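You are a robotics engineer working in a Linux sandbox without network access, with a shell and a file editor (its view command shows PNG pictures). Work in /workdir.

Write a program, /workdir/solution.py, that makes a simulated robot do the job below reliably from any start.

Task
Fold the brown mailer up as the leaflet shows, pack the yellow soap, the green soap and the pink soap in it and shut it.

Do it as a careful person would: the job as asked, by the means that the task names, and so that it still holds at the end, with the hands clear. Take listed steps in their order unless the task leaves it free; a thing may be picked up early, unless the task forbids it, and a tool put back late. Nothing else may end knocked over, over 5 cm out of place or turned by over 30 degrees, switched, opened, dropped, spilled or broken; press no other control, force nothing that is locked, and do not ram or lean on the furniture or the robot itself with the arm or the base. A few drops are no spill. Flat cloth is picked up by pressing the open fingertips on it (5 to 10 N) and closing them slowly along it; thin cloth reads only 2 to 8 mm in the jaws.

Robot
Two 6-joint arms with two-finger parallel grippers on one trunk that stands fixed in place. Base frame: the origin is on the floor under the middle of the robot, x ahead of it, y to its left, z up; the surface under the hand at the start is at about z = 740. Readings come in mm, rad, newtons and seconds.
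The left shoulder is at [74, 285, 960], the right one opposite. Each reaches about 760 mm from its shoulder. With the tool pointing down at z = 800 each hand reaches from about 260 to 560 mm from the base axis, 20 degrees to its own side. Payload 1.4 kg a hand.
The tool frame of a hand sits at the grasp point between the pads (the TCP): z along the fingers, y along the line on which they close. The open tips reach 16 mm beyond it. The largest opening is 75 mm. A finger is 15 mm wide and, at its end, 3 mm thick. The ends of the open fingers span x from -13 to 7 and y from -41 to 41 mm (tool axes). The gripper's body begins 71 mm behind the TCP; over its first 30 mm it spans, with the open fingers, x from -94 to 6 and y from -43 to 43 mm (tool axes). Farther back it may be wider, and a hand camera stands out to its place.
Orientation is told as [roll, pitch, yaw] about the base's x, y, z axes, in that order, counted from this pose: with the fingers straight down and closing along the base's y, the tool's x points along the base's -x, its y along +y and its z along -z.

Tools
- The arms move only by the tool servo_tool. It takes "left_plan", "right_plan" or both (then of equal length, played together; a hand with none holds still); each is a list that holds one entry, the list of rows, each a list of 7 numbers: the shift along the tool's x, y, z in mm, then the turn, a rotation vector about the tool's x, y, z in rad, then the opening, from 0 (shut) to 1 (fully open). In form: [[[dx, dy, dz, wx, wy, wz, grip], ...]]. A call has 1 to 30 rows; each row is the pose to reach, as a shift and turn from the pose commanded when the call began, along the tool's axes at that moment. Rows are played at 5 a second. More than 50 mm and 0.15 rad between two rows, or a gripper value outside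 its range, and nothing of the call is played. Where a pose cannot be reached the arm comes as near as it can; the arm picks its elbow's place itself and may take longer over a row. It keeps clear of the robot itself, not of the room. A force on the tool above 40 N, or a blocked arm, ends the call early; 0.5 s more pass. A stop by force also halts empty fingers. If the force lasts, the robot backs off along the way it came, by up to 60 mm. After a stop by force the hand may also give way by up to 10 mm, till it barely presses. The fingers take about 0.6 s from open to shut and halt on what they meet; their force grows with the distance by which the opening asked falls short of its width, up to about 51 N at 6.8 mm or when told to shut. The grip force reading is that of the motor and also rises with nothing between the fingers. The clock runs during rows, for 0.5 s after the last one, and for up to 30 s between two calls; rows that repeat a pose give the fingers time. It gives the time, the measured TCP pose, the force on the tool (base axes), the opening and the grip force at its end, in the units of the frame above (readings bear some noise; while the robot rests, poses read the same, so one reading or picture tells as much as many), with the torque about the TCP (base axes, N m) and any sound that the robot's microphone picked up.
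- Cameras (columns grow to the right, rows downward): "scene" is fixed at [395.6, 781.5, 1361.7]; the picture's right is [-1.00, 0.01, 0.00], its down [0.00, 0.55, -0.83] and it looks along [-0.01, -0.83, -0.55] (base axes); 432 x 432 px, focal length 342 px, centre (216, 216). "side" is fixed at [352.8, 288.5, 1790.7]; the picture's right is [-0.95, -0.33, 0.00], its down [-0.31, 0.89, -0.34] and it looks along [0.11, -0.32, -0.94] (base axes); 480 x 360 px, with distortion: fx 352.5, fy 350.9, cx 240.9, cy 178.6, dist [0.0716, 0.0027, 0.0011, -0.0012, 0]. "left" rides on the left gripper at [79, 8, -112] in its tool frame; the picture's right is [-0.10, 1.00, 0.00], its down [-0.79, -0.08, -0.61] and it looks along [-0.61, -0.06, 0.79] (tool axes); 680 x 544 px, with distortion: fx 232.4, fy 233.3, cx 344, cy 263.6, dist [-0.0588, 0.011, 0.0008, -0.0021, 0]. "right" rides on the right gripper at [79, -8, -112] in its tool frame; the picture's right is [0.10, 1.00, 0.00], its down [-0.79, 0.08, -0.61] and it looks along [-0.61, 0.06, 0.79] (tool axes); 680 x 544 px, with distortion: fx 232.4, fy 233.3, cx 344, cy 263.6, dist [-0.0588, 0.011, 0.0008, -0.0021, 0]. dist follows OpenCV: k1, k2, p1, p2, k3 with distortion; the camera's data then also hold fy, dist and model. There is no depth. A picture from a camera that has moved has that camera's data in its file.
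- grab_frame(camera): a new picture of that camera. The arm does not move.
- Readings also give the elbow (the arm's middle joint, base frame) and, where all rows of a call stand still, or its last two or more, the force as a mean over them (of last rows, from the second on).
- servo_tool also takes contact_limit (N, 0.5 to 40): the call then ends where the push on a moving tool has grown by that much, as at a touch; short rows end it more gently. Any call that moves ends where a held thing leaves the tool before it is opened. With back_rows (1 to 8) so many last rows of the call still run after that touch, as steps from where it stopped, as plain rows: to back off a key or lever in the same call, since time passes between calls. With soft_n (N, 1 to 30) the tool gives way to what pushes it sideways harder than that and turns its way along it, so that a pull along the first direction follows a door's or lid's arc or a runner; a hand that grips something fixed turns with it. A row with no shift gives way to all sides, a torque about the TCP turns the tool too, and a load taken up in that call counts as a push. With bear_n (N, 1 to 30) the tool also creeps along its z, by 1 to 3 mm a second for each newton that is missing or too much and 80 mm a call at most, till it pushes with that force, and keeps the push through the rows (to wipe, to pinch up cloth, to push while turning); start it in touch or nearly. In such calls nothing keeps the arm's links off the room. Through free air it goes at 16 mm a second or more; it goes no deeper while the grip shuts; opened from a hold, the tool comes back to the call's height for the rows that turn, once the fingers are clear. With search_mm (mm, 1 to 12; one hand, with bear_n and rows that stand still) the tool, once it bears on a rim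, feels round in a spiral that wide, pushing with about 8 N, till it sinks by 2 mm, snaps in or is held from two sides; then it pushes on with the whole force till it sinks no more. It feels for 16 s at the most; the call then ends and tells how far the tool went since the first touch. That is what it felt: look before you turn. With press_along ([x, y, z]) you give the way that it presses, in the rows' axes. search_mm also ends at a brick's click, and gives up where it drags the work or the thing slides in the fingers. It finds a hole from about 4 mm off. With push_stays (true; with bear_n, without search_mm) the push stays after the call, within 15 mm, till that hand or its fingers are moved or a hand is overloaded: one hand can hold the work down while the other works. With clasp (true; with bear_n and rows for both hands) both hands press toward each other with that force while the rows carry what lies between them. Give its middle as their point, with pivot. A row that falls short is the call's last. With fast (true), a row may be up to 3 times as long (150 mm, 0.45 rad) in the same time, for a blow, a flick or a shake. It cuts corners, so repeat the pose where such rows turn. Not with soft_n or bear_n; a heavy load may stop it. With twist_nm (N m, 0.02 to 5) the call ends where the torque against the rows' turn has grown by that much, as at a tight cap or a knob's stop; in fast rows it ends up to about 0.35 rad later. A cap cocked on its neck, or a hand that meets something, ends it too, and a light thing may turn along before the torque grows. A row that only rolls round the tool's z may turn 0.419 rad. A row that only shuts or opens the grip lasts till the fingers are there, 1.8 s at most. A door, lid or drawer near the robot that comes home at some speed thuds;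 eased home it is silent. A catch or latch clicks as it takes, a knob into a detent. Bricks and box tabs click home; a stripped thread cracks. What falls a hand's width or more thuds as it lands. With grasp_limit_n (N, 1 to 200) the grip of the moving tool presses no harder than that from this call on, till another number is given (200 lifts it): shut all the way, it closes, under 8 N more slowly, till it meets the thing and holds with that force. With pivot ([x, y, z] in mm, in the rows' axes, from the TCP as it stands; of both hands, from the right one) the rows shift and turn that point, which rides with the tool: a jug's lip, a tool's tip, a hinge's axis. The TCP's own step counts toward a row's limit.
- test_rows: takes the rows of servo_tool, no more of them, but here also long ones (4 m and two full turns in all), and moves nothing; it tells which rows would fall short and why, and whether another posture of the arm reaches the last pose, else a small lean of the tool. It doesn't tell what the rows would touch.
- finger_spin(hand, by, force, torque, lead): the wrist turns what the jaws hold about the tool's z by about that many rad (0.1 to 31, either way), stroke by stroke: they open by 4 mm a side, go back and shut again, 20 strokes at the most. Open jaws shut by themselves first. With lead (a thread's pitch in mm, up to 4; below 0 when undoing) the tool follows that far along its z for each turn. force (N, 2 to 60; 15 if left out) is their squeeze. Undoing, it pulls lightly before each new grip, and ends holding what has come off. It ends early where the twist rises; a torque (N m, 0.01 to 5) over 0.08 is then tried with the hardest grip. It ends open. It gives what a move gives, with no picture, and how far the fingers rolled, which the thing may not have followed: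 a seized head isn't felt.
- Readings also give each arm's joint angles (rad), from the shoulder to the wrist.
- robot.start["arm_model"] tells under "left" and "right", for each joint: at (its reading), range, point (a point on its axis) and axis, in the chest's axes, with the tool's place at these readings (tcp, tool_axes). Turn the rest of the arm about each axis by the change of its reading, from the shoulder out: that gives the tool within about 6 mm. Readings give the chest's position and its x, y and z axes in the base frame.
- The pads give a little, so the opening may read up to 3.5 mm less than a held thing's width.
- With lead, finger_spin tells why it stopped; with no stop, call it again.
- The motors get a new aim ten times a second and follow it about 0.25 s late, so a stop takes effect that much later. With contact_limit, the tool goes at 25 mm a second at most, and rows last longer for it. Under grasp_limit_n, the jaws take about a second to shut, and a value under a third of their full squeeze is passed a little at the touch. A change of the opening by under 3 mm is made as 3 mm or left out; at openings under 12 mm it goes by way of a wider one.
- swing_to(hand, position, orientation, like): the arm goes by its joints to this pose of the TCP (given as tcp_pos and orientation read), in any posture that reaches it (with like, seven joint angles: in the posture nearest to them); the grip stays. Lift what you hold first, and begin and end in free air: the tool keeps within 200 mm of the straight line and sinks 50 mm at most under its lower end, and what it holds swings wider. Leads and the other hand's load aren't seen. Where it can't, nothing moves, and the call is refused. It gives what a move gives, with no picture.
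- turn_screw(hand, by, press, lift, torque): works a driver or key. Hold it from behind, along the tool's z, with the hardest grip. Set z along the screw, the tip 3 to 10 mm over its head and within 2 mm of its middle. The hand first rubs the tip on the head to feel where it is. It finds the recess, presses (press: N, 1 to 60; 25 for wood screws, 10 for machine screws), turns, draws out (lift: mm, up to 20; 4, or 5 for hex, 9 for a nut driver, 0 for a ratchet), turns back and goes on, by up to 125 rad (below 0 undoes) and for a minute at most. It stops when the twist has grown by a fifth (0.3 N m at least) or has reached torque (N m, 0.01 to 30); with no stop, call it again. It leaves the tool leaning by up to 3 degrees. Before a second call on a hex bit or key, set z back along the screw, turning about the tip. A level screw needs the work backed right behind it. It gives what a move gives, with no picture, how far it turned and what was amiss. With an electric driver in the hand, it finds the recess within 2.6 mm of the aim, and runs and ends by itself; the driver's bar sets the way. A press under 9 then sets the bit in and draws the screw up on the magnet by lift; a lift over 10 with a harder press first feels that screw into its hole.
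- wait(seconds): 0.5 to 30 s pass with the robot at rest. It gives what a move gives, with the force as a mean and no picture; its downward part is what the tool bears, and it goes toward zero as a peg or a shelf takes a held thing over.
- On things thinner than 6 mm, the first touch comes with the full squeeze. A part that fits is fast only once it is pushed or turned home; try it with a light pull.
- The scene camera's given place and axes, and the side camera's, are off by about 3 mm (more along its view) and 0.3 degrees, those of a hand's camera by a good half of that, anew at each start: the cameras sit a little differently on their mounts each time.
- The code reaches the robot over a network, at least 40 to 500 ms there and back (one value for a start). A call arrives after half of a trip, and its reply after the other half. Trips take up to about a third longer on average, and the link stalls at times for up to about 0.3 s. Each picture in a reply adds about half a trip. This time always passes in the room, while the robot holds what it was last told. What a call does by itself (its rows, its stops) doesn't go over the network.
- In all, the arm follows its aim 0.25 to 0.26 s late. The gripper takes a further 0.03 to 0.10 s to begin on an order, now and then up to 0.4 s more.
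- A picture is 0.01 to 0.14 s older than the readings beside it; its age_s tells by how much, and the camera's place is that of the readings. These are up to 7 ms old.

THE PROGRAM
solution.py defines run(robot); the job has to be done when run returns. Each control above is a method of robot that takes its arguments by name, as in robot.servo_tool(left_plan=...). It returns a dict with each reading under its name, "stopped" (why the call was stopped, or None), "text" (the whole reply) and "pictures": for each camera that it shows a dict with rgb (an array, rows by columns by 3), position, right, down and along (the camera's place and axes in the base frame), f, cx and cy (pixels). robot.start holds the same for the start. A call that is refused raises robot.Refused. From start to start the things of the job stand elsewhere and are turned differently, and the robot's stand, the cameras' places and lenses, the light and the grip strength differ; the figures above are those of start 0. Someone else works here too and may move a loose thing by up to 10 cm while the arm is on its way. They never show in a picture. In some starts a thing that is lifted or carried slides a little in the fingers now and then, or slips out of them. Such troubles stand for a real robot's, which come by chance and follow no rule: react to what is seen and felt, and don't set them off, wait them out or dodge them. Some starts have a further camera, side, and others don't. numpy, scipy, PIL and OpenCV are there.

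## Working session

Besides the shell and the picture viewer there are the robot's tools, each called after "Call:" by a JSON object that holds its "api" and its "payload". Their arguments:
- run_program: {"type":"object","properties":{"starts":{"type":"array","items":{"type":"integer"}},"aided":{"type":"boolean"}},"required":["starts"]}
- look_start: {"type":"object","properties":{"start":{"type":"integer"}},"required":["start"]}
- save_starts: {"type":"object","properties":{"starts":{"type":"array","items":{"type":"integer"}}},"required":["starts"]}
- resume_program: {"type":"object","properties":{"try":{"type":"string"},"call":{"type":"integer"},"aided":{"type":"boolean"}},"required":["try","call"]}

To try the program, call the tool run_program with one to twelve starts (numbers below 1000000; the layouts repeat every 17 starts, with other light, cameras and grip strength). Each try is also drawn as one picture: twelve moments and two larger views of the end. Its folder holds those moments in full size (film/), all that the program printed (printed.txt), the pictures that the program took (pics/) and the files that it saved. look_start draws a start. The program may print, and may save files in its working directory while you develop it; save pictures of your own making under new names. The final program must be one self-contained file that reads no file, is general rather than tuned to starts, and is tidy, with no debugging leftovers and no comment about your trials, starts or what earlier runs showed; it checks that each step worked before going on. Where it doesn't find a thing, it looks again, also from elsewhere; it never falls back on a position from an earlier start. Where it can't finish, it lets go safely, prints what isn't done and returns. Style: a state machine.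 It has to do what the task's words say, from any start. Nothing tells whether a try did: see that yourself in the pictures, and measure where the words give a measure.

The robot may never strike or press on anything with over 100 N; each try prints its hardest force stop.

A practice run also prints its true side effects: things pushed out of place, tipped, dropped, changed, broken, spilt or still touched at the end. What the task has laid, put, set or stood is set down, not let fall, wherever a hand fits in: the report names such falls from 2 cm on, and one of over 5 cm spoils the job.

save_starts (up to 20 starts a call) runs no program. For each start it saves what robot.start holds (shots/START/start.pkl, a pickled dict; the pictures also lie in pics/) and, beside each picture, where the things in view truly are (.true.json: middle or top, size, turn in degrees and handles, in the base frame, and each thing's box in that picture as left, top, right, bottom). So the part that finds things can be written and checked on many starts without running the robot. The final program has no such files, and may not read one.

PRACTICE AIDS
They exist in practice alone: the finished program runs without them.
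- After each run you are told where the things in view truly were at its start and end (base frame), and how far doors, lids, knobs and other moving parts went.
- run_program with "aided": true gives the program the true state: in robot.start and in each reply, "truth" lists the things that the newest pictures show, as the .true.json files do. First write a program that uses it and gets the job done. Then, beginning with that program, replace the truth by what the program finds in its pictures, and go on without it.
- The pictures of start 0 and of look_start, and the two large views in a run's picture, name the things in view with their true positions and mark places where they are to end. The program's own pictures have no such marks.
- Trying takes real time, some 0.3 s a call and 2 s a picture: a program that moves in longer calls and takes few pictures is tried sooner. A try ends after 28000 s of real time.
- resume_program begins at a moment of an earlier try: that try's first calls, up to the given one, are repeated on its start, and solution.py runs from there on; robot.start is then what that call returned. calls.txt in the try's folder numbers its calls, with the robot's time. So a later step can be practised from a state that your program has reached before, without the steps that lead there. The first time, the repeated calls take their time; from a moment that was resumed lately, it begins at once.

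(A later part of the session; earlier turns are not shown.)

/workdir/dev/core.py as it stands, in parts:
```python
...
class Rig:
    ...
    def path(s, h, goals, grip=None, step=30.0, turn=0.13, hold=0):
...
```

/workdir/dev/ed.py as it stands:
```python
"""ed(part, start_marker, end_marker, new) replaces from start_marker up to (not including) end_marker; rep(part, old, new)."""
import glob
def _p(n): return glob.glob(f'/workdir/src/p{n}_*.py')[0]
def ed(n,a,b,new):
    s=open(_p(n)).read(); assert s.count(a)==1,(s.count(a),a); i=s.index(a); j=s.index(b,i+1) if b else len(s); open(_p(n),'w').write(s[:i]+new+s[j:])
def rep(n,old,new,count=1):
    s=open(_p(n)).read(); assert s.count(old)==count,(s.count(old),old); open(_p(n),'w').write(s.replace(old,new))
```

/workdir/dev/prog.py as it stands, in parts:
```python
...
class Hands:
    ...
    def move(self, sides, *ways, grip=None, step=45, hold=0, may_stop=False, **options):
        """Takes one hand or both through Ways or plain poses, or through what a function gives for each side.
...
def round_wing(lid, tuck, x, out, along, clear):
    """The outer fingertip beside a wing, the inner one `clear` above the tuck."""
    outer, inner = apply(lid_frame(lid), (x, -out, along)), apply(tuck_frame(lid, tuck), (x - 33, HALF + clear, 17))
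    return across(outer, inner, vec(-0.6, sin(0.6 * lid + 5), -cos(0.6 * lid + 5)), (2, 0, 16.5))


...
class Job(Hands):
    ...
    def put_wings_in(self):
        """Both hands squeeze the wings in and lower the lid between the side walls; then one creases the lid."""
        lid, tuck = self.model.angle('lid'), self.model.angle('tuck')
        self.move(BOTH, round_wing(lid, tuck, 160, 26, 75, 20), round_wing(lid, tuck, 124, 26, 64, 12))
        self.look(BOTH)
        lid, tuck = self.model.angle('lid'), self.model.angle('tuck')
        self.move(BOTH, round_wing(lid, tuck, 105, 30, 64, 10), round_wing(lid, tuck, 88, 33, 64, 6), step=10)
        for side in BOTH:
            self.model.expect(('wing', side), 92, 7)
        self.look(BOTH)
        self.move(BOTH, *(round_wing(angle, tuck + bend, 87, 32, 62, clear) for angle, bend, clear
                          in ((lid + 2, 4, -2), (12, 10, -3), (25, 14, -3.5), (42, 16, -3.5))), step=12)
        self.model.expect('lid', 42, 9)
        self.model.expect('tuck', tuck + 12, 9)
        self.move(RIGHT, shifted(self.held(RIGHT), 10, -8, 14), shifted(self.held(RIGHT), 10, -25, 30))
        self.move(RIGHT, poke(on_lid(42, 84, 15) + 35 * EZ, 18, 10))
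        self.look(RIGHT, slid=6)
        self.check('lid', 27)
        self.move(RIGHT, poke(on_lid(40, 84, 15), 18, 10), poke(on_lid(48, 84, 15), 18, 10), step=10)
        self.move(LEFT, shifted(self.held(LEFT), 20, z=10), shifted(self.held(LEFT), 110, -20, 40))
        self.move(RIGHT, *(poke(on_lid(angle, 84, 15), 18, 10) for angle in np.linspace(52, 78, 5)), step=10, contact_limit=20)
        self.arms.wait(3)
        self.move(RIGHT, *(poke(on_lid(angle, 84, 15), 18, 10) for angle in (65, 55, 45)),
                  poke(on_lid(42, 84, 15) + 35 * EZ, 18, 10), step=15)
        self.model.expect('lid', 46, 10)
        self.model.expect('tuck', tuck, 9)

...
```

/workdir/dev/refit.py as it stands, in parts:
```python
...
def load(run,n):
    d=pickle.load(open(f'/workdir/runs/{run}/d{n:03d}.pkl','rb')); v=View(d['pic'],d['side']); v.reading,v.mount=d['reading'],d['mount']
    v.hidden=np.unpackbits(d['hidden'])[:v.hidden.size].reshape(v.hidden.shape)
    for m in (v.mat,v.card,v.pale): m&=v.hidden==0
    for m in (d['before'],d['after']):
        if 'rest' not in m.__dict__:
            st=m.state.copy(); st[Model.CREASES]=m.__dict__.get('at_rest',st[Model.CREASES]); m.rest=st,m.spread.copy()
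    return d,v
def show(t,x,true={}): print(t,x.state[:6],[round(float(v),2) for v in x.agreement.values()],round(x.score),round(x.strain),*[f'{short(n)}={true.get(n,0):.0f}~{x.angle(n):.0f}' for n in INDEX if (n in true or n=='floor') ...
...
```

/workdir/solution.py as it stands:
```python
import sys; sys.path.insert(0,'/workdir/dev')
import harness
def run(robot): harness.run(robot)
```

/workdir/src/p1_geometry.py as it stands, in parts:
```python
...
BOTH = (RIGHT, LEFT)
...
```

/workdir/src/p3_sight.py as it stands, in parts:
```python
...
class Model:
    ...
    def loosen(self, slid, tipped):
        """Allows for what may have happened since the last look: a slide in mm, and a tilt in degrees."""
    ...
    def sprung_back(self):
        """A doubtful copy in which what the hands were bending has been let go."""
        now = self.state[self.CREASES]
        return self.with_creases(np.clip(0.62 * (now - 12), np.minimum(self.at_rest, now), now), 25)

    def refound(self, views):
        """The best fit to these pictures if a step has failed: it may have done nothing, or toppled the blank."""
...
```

```bash
cd /workdir; grep -A1 "^== RECOVER" runs/122_*/log.txt | grep survey | grep "tilt1[59]\|82~" | cut -c1-60; cat > /tmp/s5.py <<'E'
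import sys; sys.path.insert(0,'/workdir/dev')
from refit import *
for a in sys.argv[1:]:
    run,ns=a.split(':'); L=[load(run,int(n)) for n in ns.split(',')]; d=L[0][0]; vs=[v for _,v in L]
    show('was',d['after'],d['true']); t=time.time(); b=d['before'].sprung_back(); b.loosen(6,.5); x=b.refound(vs); show(f"{time.time()-t:.0f}s tilt{d['box']['tilt']}",x,d['true'])
E
grep -n -B6 -A12 "v31 R" runs/122_start1030/log.txt | cut -c1-200
```

```text
runs/122_start1030/log.txt-  survey  v31 R[159 -25 169] lag1
runs/122_start1031/log.txt-  survey  v50 R[159 -24 170] lag1
runs/122_start1032/log.txt-  survey  v52 R[ 85 -52 170] lag1
runs/122_start1033/log.txt-  survey  v37 R[160 -13 169] lag1
runs/122_start1035/log.txt-  survey  v31 R[160 -55 162] lag1
25-  survey  v25 R[161 -28 168] lag2 jump3 v26 L[156 -21 169] lag3 jump4 ag83/82 st3 box(358,31,-88) beL=92 beR=86
26-== BACK_WALL [] call 90 t=160
27-  raise_back_wal  v27 R[94 79 66] lag2 jump3 v28 L[95 76 67] lag3 jump3 ag87/86 st3 box(358,31,-88)
28-  raise_back_wal  v29 R[95 54 25] lag4 jump4 v30 L[95 56 26] lag5 jump4 ag73/70 st6 box(359,30,-88) back=50 beR=90
29-  !! TROUBLE Trouble('INJECTED') ['raise_back_wall:1643']
30-== RECOVER [] call 102 t=180
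31:  survey  v31 R[159 -25 169] lag1 jump5 v32 L[162 -15 167] lag3 jump6 ag57/51 st8 box(358,30,-88) tilt19 front=-0~34 feL=0~20 beL=90 feR=0~21 beR=86
32-== BACK_WALL [] call 112 t=191
33-  raise_back_wal  v33 R[97 75 67] lag3 jump2 v34 L[97 74 67] lag2 jump1 ag76/77 st2 box(358,30,-88) tilt19 back=19~1
34-  raise_back_wal  v35 R[95 57 25] lag3 jump5 v36 L[95 57 25] lag3 jump2 ag66/65 st4 box(353,30,-89) back=50 beR=89
35-  survey  v37 R[161 -17 174] lag3 jump5 v38 L[162 -20 172] lag2 jump4 ag85/82 st12 box(386,18,-89) beL=90 beR=86
36-== FRONT_WALL [] call 138 t=250
37-  raise_front_wa  v39 R[ 53 110  90] lag1 jump3 v40 L[ 33 -95  26] lag3 jump5 ag78/79 st8 box(386,18,-89) back=46
38-  raise_front_wa  v41 L[ 31 -66  22] lag10 jump4 ag64 st5 box(387,19,-90) front=24
39-  fold_flap  v42 L[ 33 -55  46] lag14 jump3 ag63 st2 box(389,19,-90) front=68
40-  survey  v43 R[160 -26 173] lag3 jump3 v44 L[162 -29 171] lag2 jump3 ag80/77 st4 box(389,18,-90) feL=-10 beL=90 feR=-10 beR=86
41-== FRONT_EAR [1] call 159 t=301
42-  fold_front_ear  v45 L[ 79 -57  80] lag2 jump1 ag65 st1 box(389,18,-90) front=84
43-  fold_front_ear  v46 R[127 -87  74] lag4 jump3 ag78 st4 box(392,18,-90) front=90
```

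```bash
cd /workdir; ls runs | head -3; grep -h "TROUBLE" runs/11[0-9]_*/log.txt runs/120_*/log.txt | cut -c1-110 | sort | uniq -c | sort -rn | head -30; grep -B1 "^== TUCK_IN" runs/11[6-9]_*/log.txt runs/120_*/log.txt | grep -o "box([^)]*)" | tr '\n' ' '
```

```text
002_start0
003_start0
004_start0
      4   !! TROUBLE Trouble('the yellow soap is not where it was') [1748, 1691]
      4   !! TROUBLE Trouble('the yellow soap is not where it was') [1733, 1685]
      4   !! TROUBLE Trouble('the mailer is not as expected') [1915, 47]
      4   !! TROUBLE Trouble('the mailer is not as expected') [1317, 47]
      3   !! TROUBLE Trouble('the tabs did not click') [1749]
      2   !! TROUBLE Trouble('the yellow soap lies elsewhere now') [1815, 1753]
      2   !! TROUBLE Trouble('stopped in row 7 (right hand): the held thing left the tool; the commanded pose is now t
      2   !! TROUBLE Trouble("stopped in row 9 (left hand): the force on the tool changed by as much as was asked; the
      1   !! TROUBLE Trouble('the yellow soap lies elsewhere now') [1867, 1804]
      1   !! TROUBLE Trouble('the yellow soap lies elsewhere now') [1793, 1731]
      1   !! TROUBLE Trouble('the yellow soap is not where it was') [1748, 1685]
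      1   !! TROUBLE Trouble('the yellow soap has moved') [1852, 1809]
      1   !! TROUBLE Trouble('the yellow soap has moved') [1793, 1736]
      1   !! TROUBLE Trouble('the tabs did not click') [1699]
      1   !! TROUBLE Trouble('the mailer is not as expected') [1616, 47]
      1   !! TROUBLE Trouble('the green soap is not where it was') [1815, 1757]
      1   !! TROUBLE Trouble('stopped in row 9 (left hand): the held thing left the tool; the commanded pose is now th
      1   !! TROUBLE Trouble('stopped in row 6 (right hand): the held thing left the tool; the commanded pose is now t
      1   !! TROUBLE Trouble('stopped in row 4 (right hand): the held thing left the tool; the commanded pose is now t
      1   !! TROUBLE Trouble('stopped in row 3 (right hand): the held thing left the tool; the commanded pose is now t
      1   !! TROUBLE Trouble('stopped in row 3 (left hand): the held thing left the tool; the commanded pose is now th
      1   !! TROUBLE Trouble('stopped in row 1 (right hand): the held thing left the tool; the commanded pose is now t
      1   !! TROUBLE Trouble('stopped in row 1 (left hand): the held thing left the tool; the commanded pose is now th
      1   !! TROUBLE Trouble("the crease ('outer', -1) is not bent as it should be") [1732, 1479]
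box(391,-20,-92) box(385,14,-93) box(416,20,-90) box(431,-17,-89) box(386,-28,-86) box(382,-21,-92) box(375,10,-90) box(389,-24,-90) box(392,-24,-90) box(392,14,-91) box(386,10,-90) box(392,-16,-89) box(386,-26,-89) box(382,-21,-89) box(390,10,-90) box(407,59,-97) box(407,59,-97) box(407,59,-97) box(408,59,-97) box(384,-20,-92) box(381,12,-90) box(383,13,-90) box(383,16,-92) box(384,11,-91) box(386,8,-93) box(382,17,-90) box(395,17,-92) box(380,-24,-89) box(396,-27,-88) box(375,12,-90) box(386,9,-90) box(383,-27,-88) box(382,-25,-89) box(383,-12,-93) box(379,10,-92) box(389,9,-91) box(390,-27,-88) 
```

```bash
cd /workdir; cat > /tmp/e1.py <<'E'
import sys; sys.path.insert(0,'/workdir/dev')
from ed import *
rep(6,"""        self.move(BOTH, *(round_wing(angle, tuck + bend, 87, 32, 62, clear) for angle, bend, clear
                          in ((lid + 2, 4, -2), (12, 10, -3), (25, 14, -3.5), (42, 16, -3.5))), step=12)
""","""        self.move(BOTH, *(round_wing(max(angle, lid + 2), tuck + bend, 87, 32, 62, clear) for angle, bend, clear
                          in ((lid, 4, -2), (12, 10, -3), (25, 14, -3.5), (42, 16, -3.5))), step=12)
""")
E
python3 /tmp/e1.py; cat build.sh; cat src/p1_geometry.py src/p2_mailer.py; sed -n 230,268p src/p3_sight.py; awk 'length>120' src/*.py | wc -l; python3 -m black --version; python3 -m pyflakes --version; python3 -m pycodestyle --version; python3 --version
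```

```text
#!/bin/bash
# joins the parts; "final" writes the self-contained solution.py, anything else keeps the development stub
cd /workdir; cat src/p[0-9]*.py > dev/prog.py
if [ "$1" = final ]; then cp dev/prog.py solution.py; else cp dev/stub.py solution.py; fi
"""Folds a roll-end mailer from its flat blank, packs three soaps in it and shuts it.

The program is a state machine (class Job). It keeps a model of the mailer (its place on the mat and
the angle of each crease) and fits that model to the hand cameras' pictures. The next state is chosen
from what the model shows, so a step that did not take is done again.

Lengths are in mm, forces in newtons, and angles in degrees unless a name or a docstring says rad.
"""
import copy
import re
from collections import Counter, namedtuple
from contextlib import suppress
from enum import Enum
from operator import attrgetter

import cv2
import numpy as np
from scipy.ndimage import gaussian_filter1d
from scipy.optimize import least_squares
from scipy.spatial import ConvexHull
from scipy.spatial.transform import Rotation

# ---------------------------------------------------------------------------------------- geometry

EX, EY, EZ = np.eye(3)
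TOOL_DOWN = np.diag([-1.0, 1.0, -1.0])
TABLE = 740.0
rad, deg, norm = np.radians, np.degrees, np.linalg.norm


def vec(*values):
    return np.array(values, float)


def unit(v):
    return np.asarray(v, float) / norm(v)


def sin(angle):
    return np.sin(rad(angle))


def cos(angle):
    return np.cos(rad(angle))


def rotv(w):
    """The rotation matrix of a rotation vector in rad."""
    return cv2.Rodrigues(np.asarray(w, float).reshape(3))[0]


def logr(R):
    """The rotation vector in rad of a rotation matrix."""
    return Rotation.from_matrix(R).as_rotvec()


def turn(axis, angle):
    return rotv(np.asarray(axis, float) * rad(angle))


def pose(R=None, p=(0, 0, 0)):
    T = np.eye(4)
    if R is not None:
        T[:3, :3] = R
    T[:3, 3] = p
    return T


def inv(T):
    return pose(T[:3, :3].T, -T[:3, :3].T @ T[:3, 3])


def apply(T, points):
    return np.asarray(points, float) @ T[:3, :3].T + T[:3, 3]


def about(point, axis, angle):
    """The turn about an axis through a point."""
    R = turn(axis, angle)
    return pose(R, point - R @ np.asarray(point, float))


def shifted(T, x=0, y=0, z=0):
    return pose(None, (x, y, z)) @ T


def backed(T, distance):
    """A tool pose drawn back along its fingers."""
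    return T @ pose(None, (0, 0, -distance))


def between(A, B, t):
    return pose(A[:3, :3] @ rotv(t * logr(A[:3, :3].T @ B[:3, :3])), A[:3, 3] + t * (B[:3, 3] - A[:3, 3]))


def apart(A, B):
    """The distance and the angle between two poses."""
    return norm(A[:3, 3] - B[:3, 3]), deg(norm(logr(A[:3, :3].T @ B[:3, :3])))


def yaw_of(T):
    return deg(np.arctan2(T[1, 0], T[0, 0]))


def carried(before, after):
    """The slide and the turn about z that take two points to where they are afterwards."""
    (ax, ay, _), (bx, by, _) = before[1] - before[0], after[1] - after[0]
    R = rotv(EZ * (np.arctan2(by, bx) - np.arctan2(ay, ax)))
    return pose(R, after.mean(0) - R @ before.mean(0))


def orthonormal(M):
    U, _, V = np.linalg.svd(M)
    return U @ V


def tool(point, z, x, at=(0, 0, 0)):
    """The tool pose with these axes that has its own point `at` on `point`."""
    z = unit(z)
    x = unit(x - (np.asarray(x, float) @ z) * z)
    R = np.c_[x, np.cross(z, x), z]
    return pose(R, point - R @ np.asarray(at, float))


# -------------------------------------------------------------------------------------------- arms

RIGHT, LEFT = 1, -1
BOTH = (RIGHT, LEFT)
SIDE_NAME = {RIGHT: 'right', LEFT: 'left'}
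JOINT_LOW = vec(-2.58, -1.53, 0.035, -1.535, 0.035, -2.059)
JOINT_HIGH = vec(3.02, 2.06, 3.05, 1.535, 3.106, 2.059)
JOINT_STIFFNESS = vec(330, 600, 400, 25, 13, 14) * 1000  # N mm per rad
JOINT_LAG = rad(vec(0.08, 0.2, 0.18, 0.62, 0.55, 0.6))  # how far friction makes each joint trail
WRIST = vec(-44, 0, -166.3)  # in the tool's frame
WIDEST = 75.0


def arm_angles(side, T):
    """The joint angles in rad for a tool pose, and the least margin in degrees to a joint's end."""
    x, z = T[:3, 0], T[:3, 2]
    wrist = apply(T, WRIST) - vec(60, -300 * side, 960)
    azimuth = np.arctan2(wrist[1], wrist[0])
    radial, across = vec(np.cos(azimuth), np.sin(azimuth), 0), vec(-np.sin(azimuth), np.cos(azimuth), 0)
    last = unit(vec(z @ radial, z[2]))
    out, high = np.hypot(wrist[0], wrist[1]) - 20 - 74 * last[0], wrist[2] - 74 * last[1]
    upper, lower, kink = 264.0, np.hypot(245, 60), np.arctan2(60, 245)
    far = np.clip(np.hypot(out, high), 60, upper + lower - 0.01)
    q2 = np.pi / 2 - np.arctan2(high, out) - np.arccos((upper ** 2 + far ** 2 - lower ** 2) / (2 * upper * far))
    q3 = np.pi + kink - np.arccos((upper ** 2 + lower ** 2 - far ** 2) / (2 * upper * lower))
    q4 = (1.5 * np.pi - q2 - q3 - np.arctan2(last[1], last[0])) % (2 * np.pi) - np.pi
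    normal = last[1] * radial - last[0] * EZ
    roll = np.arctan2(np.cross(normal, x) @ z, normal @ x)
    q = vec(side * azimuth, q2, q3, q4, np.pi / 2 - side * np.arcsin(np.clip(z @ across, -1, 1)), side * roll)
    return q, deg(min((q - JOINT_LOW).min(), (JOINT_HIGH - q).min(), q3 - kink - 0.05))


def arm_links(side, q):
    """The tool's pose at these joint angles, and the places of the elbow, the forearm's end and the wrist."""
    radial = vec(np.cos(q[0]), side * np.sin(q[0]), 0)

    def way(angle):
        return np.cos(angle) * radial + np.sin(angle) * EZ

    a1, a2, a3 = np.pi / 2 - np.cumsum(q[1:4])
    elbow = vec(60, -300 * side, 960) + 20 * radial + 264 * way(a1)
    knee = elbow + 245 * way(a2) + 60 * way(a2 + np.pi / 2)
    wrist = knee + 74 * way(a3)
    z = np.sin(q[4]) * way(a3) + side * np.cos(q[4]) * np.cross(EZ, radial)
    return tool(wrist, z, rotv(z * side * q[5]) @ -way(a3 + np.pi / 2), WRIST), elbow, knee, wrist


def arm_bent(side, T, change):
    """The tool's pose when the joints turn by `change` (rad) from where they are at T."""
    q = arm_angles(side, T)[0]
    return arm_links(side, q + change)[0] @ inv(arm_links(side, q)[0]) @ T


def arm_rates(side, T, point):
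    """For a radian at each joint, how far this point of the tool moves, and about what axis the tool turns."""
    q = arm_angles(side, T)[0]
    here, *nudged = (arm_links(side, q + step)[0] for step in 0.001 * np.eye(7, 6, -1))
    return (np.array([apply(N, point) - apply(here, point) for N in nudged]) * 1000,
            np.array([logr(N[:3, :3] @ here[:3, :3].T) for N in nudged]) * 1000)


def arm_give(side, T, force, point):
    """How far (rad) the soft joints must be overdriven for this point of the tool to push with this force."""
    return arm_rates(side, T, point)[0] @ force / JOINT_STIFFNESS


def within_reach(side, T):
    """The pose with the same grasp point, leaned as far as the joints' ends make it."""
    for _ in range(8):
        q = arm_angles(side, T)[0]
        allowed = np.clip(q, JOINT_LOW + 0.03, JOINT_HIGH - 0.03)
        if norm(q - allowed) < 0.002:
            break
        T = pose(arm_links(side, allowed)[0][:3, :3], T[:3, 3])
    return T


def on_the_way(side, A, B, t):
    """A pose between A and B: the grasp point goes straight, and a wide turn goes the way that the joints allow."""
    T = between(A, B, t)
    if t < 1 and apart(A, B)[1] > 40:
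        qa, qb = arm_angles(side, A)[0], arm_angles(side, B)[0]
        T[:3, :3] = arm_links(side, qa + t * (qb - qa))[0][:3, :3]
    return T


def ease(side, T):
    """The least of the arm's joint margin (degrees) and its gap (mm) to the plate that carries the arms."""
    q, margin = arm_angles(side, T)
    _, _, knee, wrist = arm_links(side, q)
    motor = wrist + 66 * unit(np.cross(np.cross(EZ, wrist - vec(60, -300 * side, 0)), knee - wrist))
    balls = np.array([knee, wrist, motor, *apply(T, [(88, -8 * side, -118), (-72, 45, -66), (-72, -45, -66)])])
    gaps = norm(np.maximum(np.abs(balls - (0, 0, 866)) - (146, 420, 26), 0), axis=1) - (53, 37, 37, 21, 22, 22)
    return min(margin, gaps.min())


def hand_parts(width):
    """Convex pieces of a gripper as corner points in its tool frame; the last one is the camera's boom."""
    def box(xs, ys, zs):
        return np.array([(x, y, z) for x in xs for y in ys for z in zs], float)

    parts = []
    for s in (-1, 1):
        w = s * width / 2
        neck = box((-25.5, 6.8), (w, w + 7.2 * s), [-12])
        parts += [np.vstack([box((-3.5, 6.5), (w, w + 2.2 * s), [16.5]), box((-13, 6.6), (w, w + 4 * s), [6]), neck]),
                  np.vstack([neck, box((-55, 7), (w, w + 22 * s), [-47]), box((-62, 7), (w, w + 24 * s), [-60])]),
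                  np.vstack([box((-55, -50), (w, w + 20 * s), [-46]), box((-94, -50), (w, w + 22 * s), (-58, -72))]),
                  box((-94, 7), (w - 30 * s, w + 25 * s), (-59, -73))]
    barrel = np.array([(31 * cos(a) - 44, 31 * sin(a), z) for a in range(0, 360, 30) for z in (-92, -215)])
    return parts + [box((-94, 7), (-44, 44), (-72, -92)), barrel, box((-20, 90), (-14, 14), (-124, -100))]


# ------------------------------------------------------------------------------- the mailer's model
# The mailer's frame has its origin in the middle of the floor panel, x to the right and y toward the lid.

HALF = 1.5  # half the card's thickness
WALL_Y = 51.5  # where the front and back walls are hinged
EAR_X = 95.0
LID_LENGTH = 99.3
WALL_HEIGHT = 63.3


def blank_panels():
    """Each panel of the flat blank: its parent, a point on its crease, the crease's axis and its outline.

    The floor's angle tells how far the half-folded blank has toppled backward.
    """
    def whole(half):
        return half + [(-x, y) for x, y in reversed(half)]

    tuck = [(83, 214.1), (83, 251), (81.3, 259.4), (76.6, 266.6), (69.4, 271.3), (61, 273)]
    front = [(95, -51.5), (95, -115.5), (12, -115.5), (10, -109), (5, -104.8)]
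    ear = [(95, 55.5), (139, 55.5), (143.2, 60), (143.2, 97), (117.5, 111.5), (95, 112.8)]
    wing = [(86.5, 117.7), (95, 118.7), (103, 121.3), (112, 126.5), (122, 135), (132, 147), (141, 160),
            (141, 189.5), (86.5, 209)]
    panels = {'floor': (None, (0, 51.5), (-1, 0), whole([(98.3, -51.5), (98.3, 51.5)])),
              'front': ('floor', (0, -51.5), (-1, 0), whole(front)),
              'back': ('floor', (0, 51.5), (1, 0), whole([(95, 51.5), (95, 114.8)])),
              'lid': ('back', (0, 114.8), (1, 0), whole([(86.5, 114.8), (86.5, 214.1)])),
              'tuck': ('lid', (0, 214.1), (1, 0), whole(tuck))}
    for side in (LEFT, RIGHT):
        strips = {'outer': [(98.3, 53.4), (161.3, 53.4)], 'top': [(161.3, 49.4), (168.1, 49.2)],
                  'inner': [(168.1, 49.2), (230.5, 46.6)]}
        flaps = [('front_ear', 'front', [(x, -y) for x, y in ear]), ('back_ear', 'back', ear), ('wing', 'lid', wing)]
        flaps += [(name, parent, strips[name] + [(x, -y) for x, y in reversed(strips[name])])
                  for name, parent in (('outer', 'floor'), ('top', ('outer', side)), ('inner', ('top', side)))]
        for name, parent, outline in flaps:
            panels[name, side] = (parent, (side * outline[0][0], 0), (0, -side), [(side * x, y) for x, y in outline])
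    return panels


PANELS = blank_panels()
INDEX = {name: i for i, name in enumerate(PANELS)}
PARENT = [INDEX.get(panel[0], -1) for panel in PANELS.values()]
PIVOT = np.array([(*panel[1], 0) for panel in PANELS.values()], float)
AXIS = np.array([(*panel[2], 0) for panel in PANELS.values()], float)
OUTLINE = [np.array([(x, y, 0) for x, y in panel[3]], float) for panel in PANELS.values()]
COUNT = len(PANELS)


def carried_by():
    """A table that tells whether crease j moves panel i."""
    table = np.eye(COUNT, dtype=bool)
    for i in range(1, COUNT):
        table[i] |= table[PARENT[i]]
    return table


def panel_atlas():
    """The panel's number at each half millimetre of the flat blank, and 255 beside it."""
    atlas = np.full((840, 1000), 255, np.uint8)
    for i, outline in enumerate(OUTLINE):
        cv2.fillPoly(atlas, [np.round((outline[:, :2] + (250, 130)) * 32).astype(np.int32)], i, shift=4)
    return atlas


MOVES, ATLAS = carried_by(), panel_atlas()


def panel_at(points):
    column = np.clip(np.round((points[..., 0] + 250) * 2), 0, 999).astype(int)
    row = np.clip(np.round((points[..., 1] + 130) * 2), 0, 839).astype(int)
    return ATLAS[row, column]


def rim_samples(step=4.0):
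    """Points along the panels' rims: place, outward normal, panel, and the panel beyond (the same at a cut edge)."""
    rows = []
    for i, outline in enumerate(OUTLINE):
        for a, b in zip(outline, np.roll(outline, -1, 0)):
            n = max(1, round(norm(b - a) / step))
            out = np.cross(unit(b - a), EZ)
            if panel_at((a + b) / 2 - out) != i:
                out = -out
            for t in (np.arange(n) + 0.5) / n:
                point = a + t * (b - a)
                j = int(panel_at(point + 1.2 * out))
                if j != PARENT[i]:
                    rows.append((*point, *out, i, j if j != 255 and PARENT[j] == i else i))
    for side in BOTH:  # the slots in the floor that take the tabs
        for y in (-7, -2.4, 2.4, 7):
            rows += [(side * 89.2, y, 0, side, 0, 0, 0, 0), (side * 94.2, y, 0, -side, 0, 0, 0, 0)]
    rows = np.array(rows)
    return rows[:, :3], rows[:, 3:6], rows[:, 6].astype(int), rows[:, 7].astype(int)


RIM_POINT, RIM_OUT, RIM_PANEL, RIM_NEXT = rim_samples()


def panel_frames(place, angles):
    """For each panel, the pose that takes it from the flat blank to where it is."""
    frames = [place @ about(PIVOT[0], AXIS[0], angles[0])]
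    for i in range(1, COUNT):
        frames.append(frames[PARENT[i]] @ about(PIVOT[i], AXIS[i], angles[i]))
    return np.array(frames)


def cast(frames, eye, points):
    """Where each ray from the eye through a point meets each panel (1 at the point, inf for a miss)."""
    R = frames[:, :3, :3]
    origin = np.einsum('kji,kj->ki', R, eye - frames[:, :3, 3])
    ray = (points - eye) @ R
    t = -origin[:, None, 2] / np.where(np.abs(ray[..., 2]) < 1e-9, 1e-9, ray[..., 2])
    hit = panel_at(origin[:, None] + t[..., None] * ray) == np.arange(COUNT)[:, None]
    return np.where(hit & (t > 0), t, np.inf)


def on_table(x, y, yaw=-90.0, z=TABLE + HALF):
    return pose(turn(EZ, yaw), (x, y, z))


    return {name: fit_soap(view, guess) for name, (guess, fit) in spots.items() if fit > least}


# ------------------------------------------------------------------------------ following the mailer

Edges = namedtuple('Edges', 'panel point pixel normal offset weight')
SCORE = attrgetter('score')


def likeliest(favourite, others, lead=0):
    """The best-scored of these models; another has to beat the favourite by more than `lead`."""
    return max(favourite, *others, key=lambda model: model.score + lead * (model is favourite))


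def visible_rim(view, frames, shown):
    """Of the rim samples in `shown`, those that a camera should see: cut edges, and creases that are bent.

    Returns their panels, places, pixels, normals and scales, whether card lies beyond them, and
    whether the picture is sure to get darker across them.
    """
    own, other = frames[RIM_PANEL], frames[RIM_NEXT]
    point = np.einsum('nij,nj->ni', own[:, :3, :3], RIM_POINT) + own[:, :3, 3]
    out, onward = (np.einsum('nij,nj->ni', frame[:, :3, :3], RIM_OUT) for frame in (own, other))
    along, distance = np.cross(own[:, :3, 2], out), norm(view.eye - point, axis=1)
    sight = (view.eye - point) / distance[:, None]
    facing, other_facing = dots(own[:, :3, 2], sight), dots(other[:, :3, 2], sight)
    face, other_face = own[:, :3, 2] * np.sign(facing)[:, None], other[:, :3, 2] * np.sign(other_facing)[:, None]
    crease, bend = RIM_NEXT != RIM_PANEL, dots(out, onward)
    outline = crease & (facing * other_facing < 0)
    in_front = outline & (dots(onward, face) > 0)  # the panel beyond the crease hides this one
    face[in_front], facing[in_front], out[in_front] = other_face[in_front], other_facing[in_front], -onward[in_front]
    edge_on = ~crease & (np.abs(facing) < 0.12) & (dots(out, sight) > 0.3)  # only the cut shows
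    out[edge_on] = face[edge_on] = -face[edge_on]
    both_seen, brow = crease & ~outline, np.cross(along, sight)
    brow *= (np.sign(dots(brow, out)) / np.maximum(norm(brow, axis=1), 0.01))[:, None]
    mitre = (face + other_face) / np.clip(1 + dots(face, other_face), 1, 2)[:, None]
    point = point + HALF * np.where(outline[:, None], brow, np.where(both_seen[:, None], mitre, face))

    def hits(points):
26
Python 3.13.15
python3.13: No module named black
python3.13: No module named pyflakes
python3.13: No module named pycodestyle
```

```bash
cd /workdir; awk 'length>120{print FILENAME":"FNR": "$0}' src/*.py; python3 - <<'E'
import json,glob
zs=set()
for f in glob.glob('/workdir/shots/*/pics/*scene.true.json'):
    j=json.load(open(f)); j=j if isinstance(j,list) else j.get('things',j)
    for t in j:
        if 'soap' in t['name']: zs.add(t['centre'][2])
print(zs,len(glob.glob('/workdir/shots/*')))
E
```

```text
src/p3_sight.py:14:         self.place = pose(orthonormal(np.array([picture[k] for k in ('right', 'down', 'along')]).T), picture['position'])
src/p3_sight.py:205:     cv2.fillConvexPoly(near, cv2.convexHull(view.project(apply(guess, SOAP_CORNERS * (1.3, 1.2, 1.2))).astype(np.int32)), 1)
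src/p3_sight.py:276:     good &= ~crease | np.where(outline, bend < cos(12), (bend < cos(30)) & (np.abs(other_facing) > 0.2) & (RIM_PANEL != 0))
src/p3_sight.py:278:     cut_shows = ~crease & ~edge_on & (dots(out, sight) * view.focal[0] / distance * 2 * HALF > 0.8) & (face[:, 2] > out[:, 2])
src/p3_sight.py:307:     return Edges(*(a[seen] for a in (panel, point, pixel, normal, steps[8:-8][best], np.take_along_axis(score, best, 1))))
src/p3_sight.py:452:         J[:, self.CREASES] = rad(dots(np.cross(edges.point[:, None] - pivots, pull[:, None]), axes)) * MOVES[edges.panel]
src/p3_sight.py:501:         best = likeliest(self.fitted(views, (24, 16, 10, 6, 4, 3)), map(tried, [self.state, *self.around((0, 1, 5), 1.6)]))
src/p3_sight.py:564:         spots = [centre + (x, y, yaw) for x in range(-120, 121, 30) for y in range(-120, 121, 30) for yaw in (-24, 0, 24)]
src/p4_motion.py:74:             self.lag[side] += (np.sign(q - last) * JOINT_LAG - self.lag[side]) * np.minimum(1, np.abs(q - last) / rad(0.15))
src/p4_motion.py:79:         """Plays each hand's rows of (pose, opening) in one call. Returns how many it got through, and what was amiss."""
src/p6_job.py:96:             return State.SIDE_WALL, max(walls, key=lambda side: angle(('outer', side)) - 10 * (side == self.nearer_hand()))
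src/p6_job.py:137:         return [self.view_of(self.picture(camera)) for camera in self.robot.start['pictures'] if camera not in SIDE_NAME.values()]
src/p6_job.py:183:         y = np.clip((min([y for y in ys if y > 0], default=300) + max([y for y in ys if y < 0], default=-300)) / 2, -20, 20)
src/p6_job.py:247:         self.move(BOTH, lambda side: [Way(self.real(side), force=-2 * EZ), *(shifted(self.real(side), z=z) for z in (10, 100))])
src/p6_job.py:285:             return finger(crease + reach * cos(a) + HALF * sin(a), reach * sin(a) - HALF * cos(a), lean, -f * sin(a), f * cos(a))
src/p6_job.py:296:         self.push_flap(side, pin, [pressing(135, force / 3), pressing(112, 0), pressing(90, 0), finger(crease + 14, 90, 10)], 20)
src/p6_job.py:303:         self.move(BOTH, lambda hand: [at_back_ear(edge + 8, z, 10) if hand == side else Way(shifted(spot, z=z), 0) for z in (75, 16)])
src/p6_job.py:311:             ways = [at_back_ear(edge + 6, 3, 10), at_back_ear(edge + 6, -1.5, 10, 0, -3), at_back_ear(edge, -1.5, 10, -7, -2)]
src/p6_job.py:358:         side, spot = self.nearer_hand(), tool(vec(14, 14, HALF), vec(-sin(32), sin(3), -cos(32)), vec(cos(59), -sin(59), 0), TIP)
src/p6_job.py:368:         self.move(BOTH, lambda hand: [beside(128, 110, 10), beside(128, 18, 20)] if hand == side else [on_back(0, -40, 60), on_back(0, -14, 14)])
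src/p6_job.py:470:         self.move(side, roller(under_strip(73, 14, 16, 42), 25, grip=66), roller(under_strip(82, 18, 30, 42), 25, grip=66),
src/p6_job.py:606:             return shifted(pose(turn(EY, lean)) @ on_soap(self.SOAP_LEAN), 53 * slot, 4 + y, HALF + 0.35 * abs(lean) + z)
src/p6_job.py:625:             self.move(BOTH, lambda side: [shifted(on_wing(angle), z=-1) for angle in (right if side == RIGHT else left)])
src/p6_job.py:628:         self.move(BOTH, lambda side: [shifted(backed(on_wing(now[side]), 85), y=-25), backed(on_wing(now[side]), 52)], grip=40)
src/p6_job.py:645:         self.move(BOTH, lambda side: [backed(on_tuck(lid, tuck) if side == RIGHT else on_wing(wing, lid), d) for d in (85, 60)], grip=40)
src/p6_job.py:682:         self.move(RIGHT, *(poke(on_lid(angle, 84, 15), 18, 10) for angle in np.linspace(52, 78, 5)), step=10, contact_limit=20)
{748.0} 17
```

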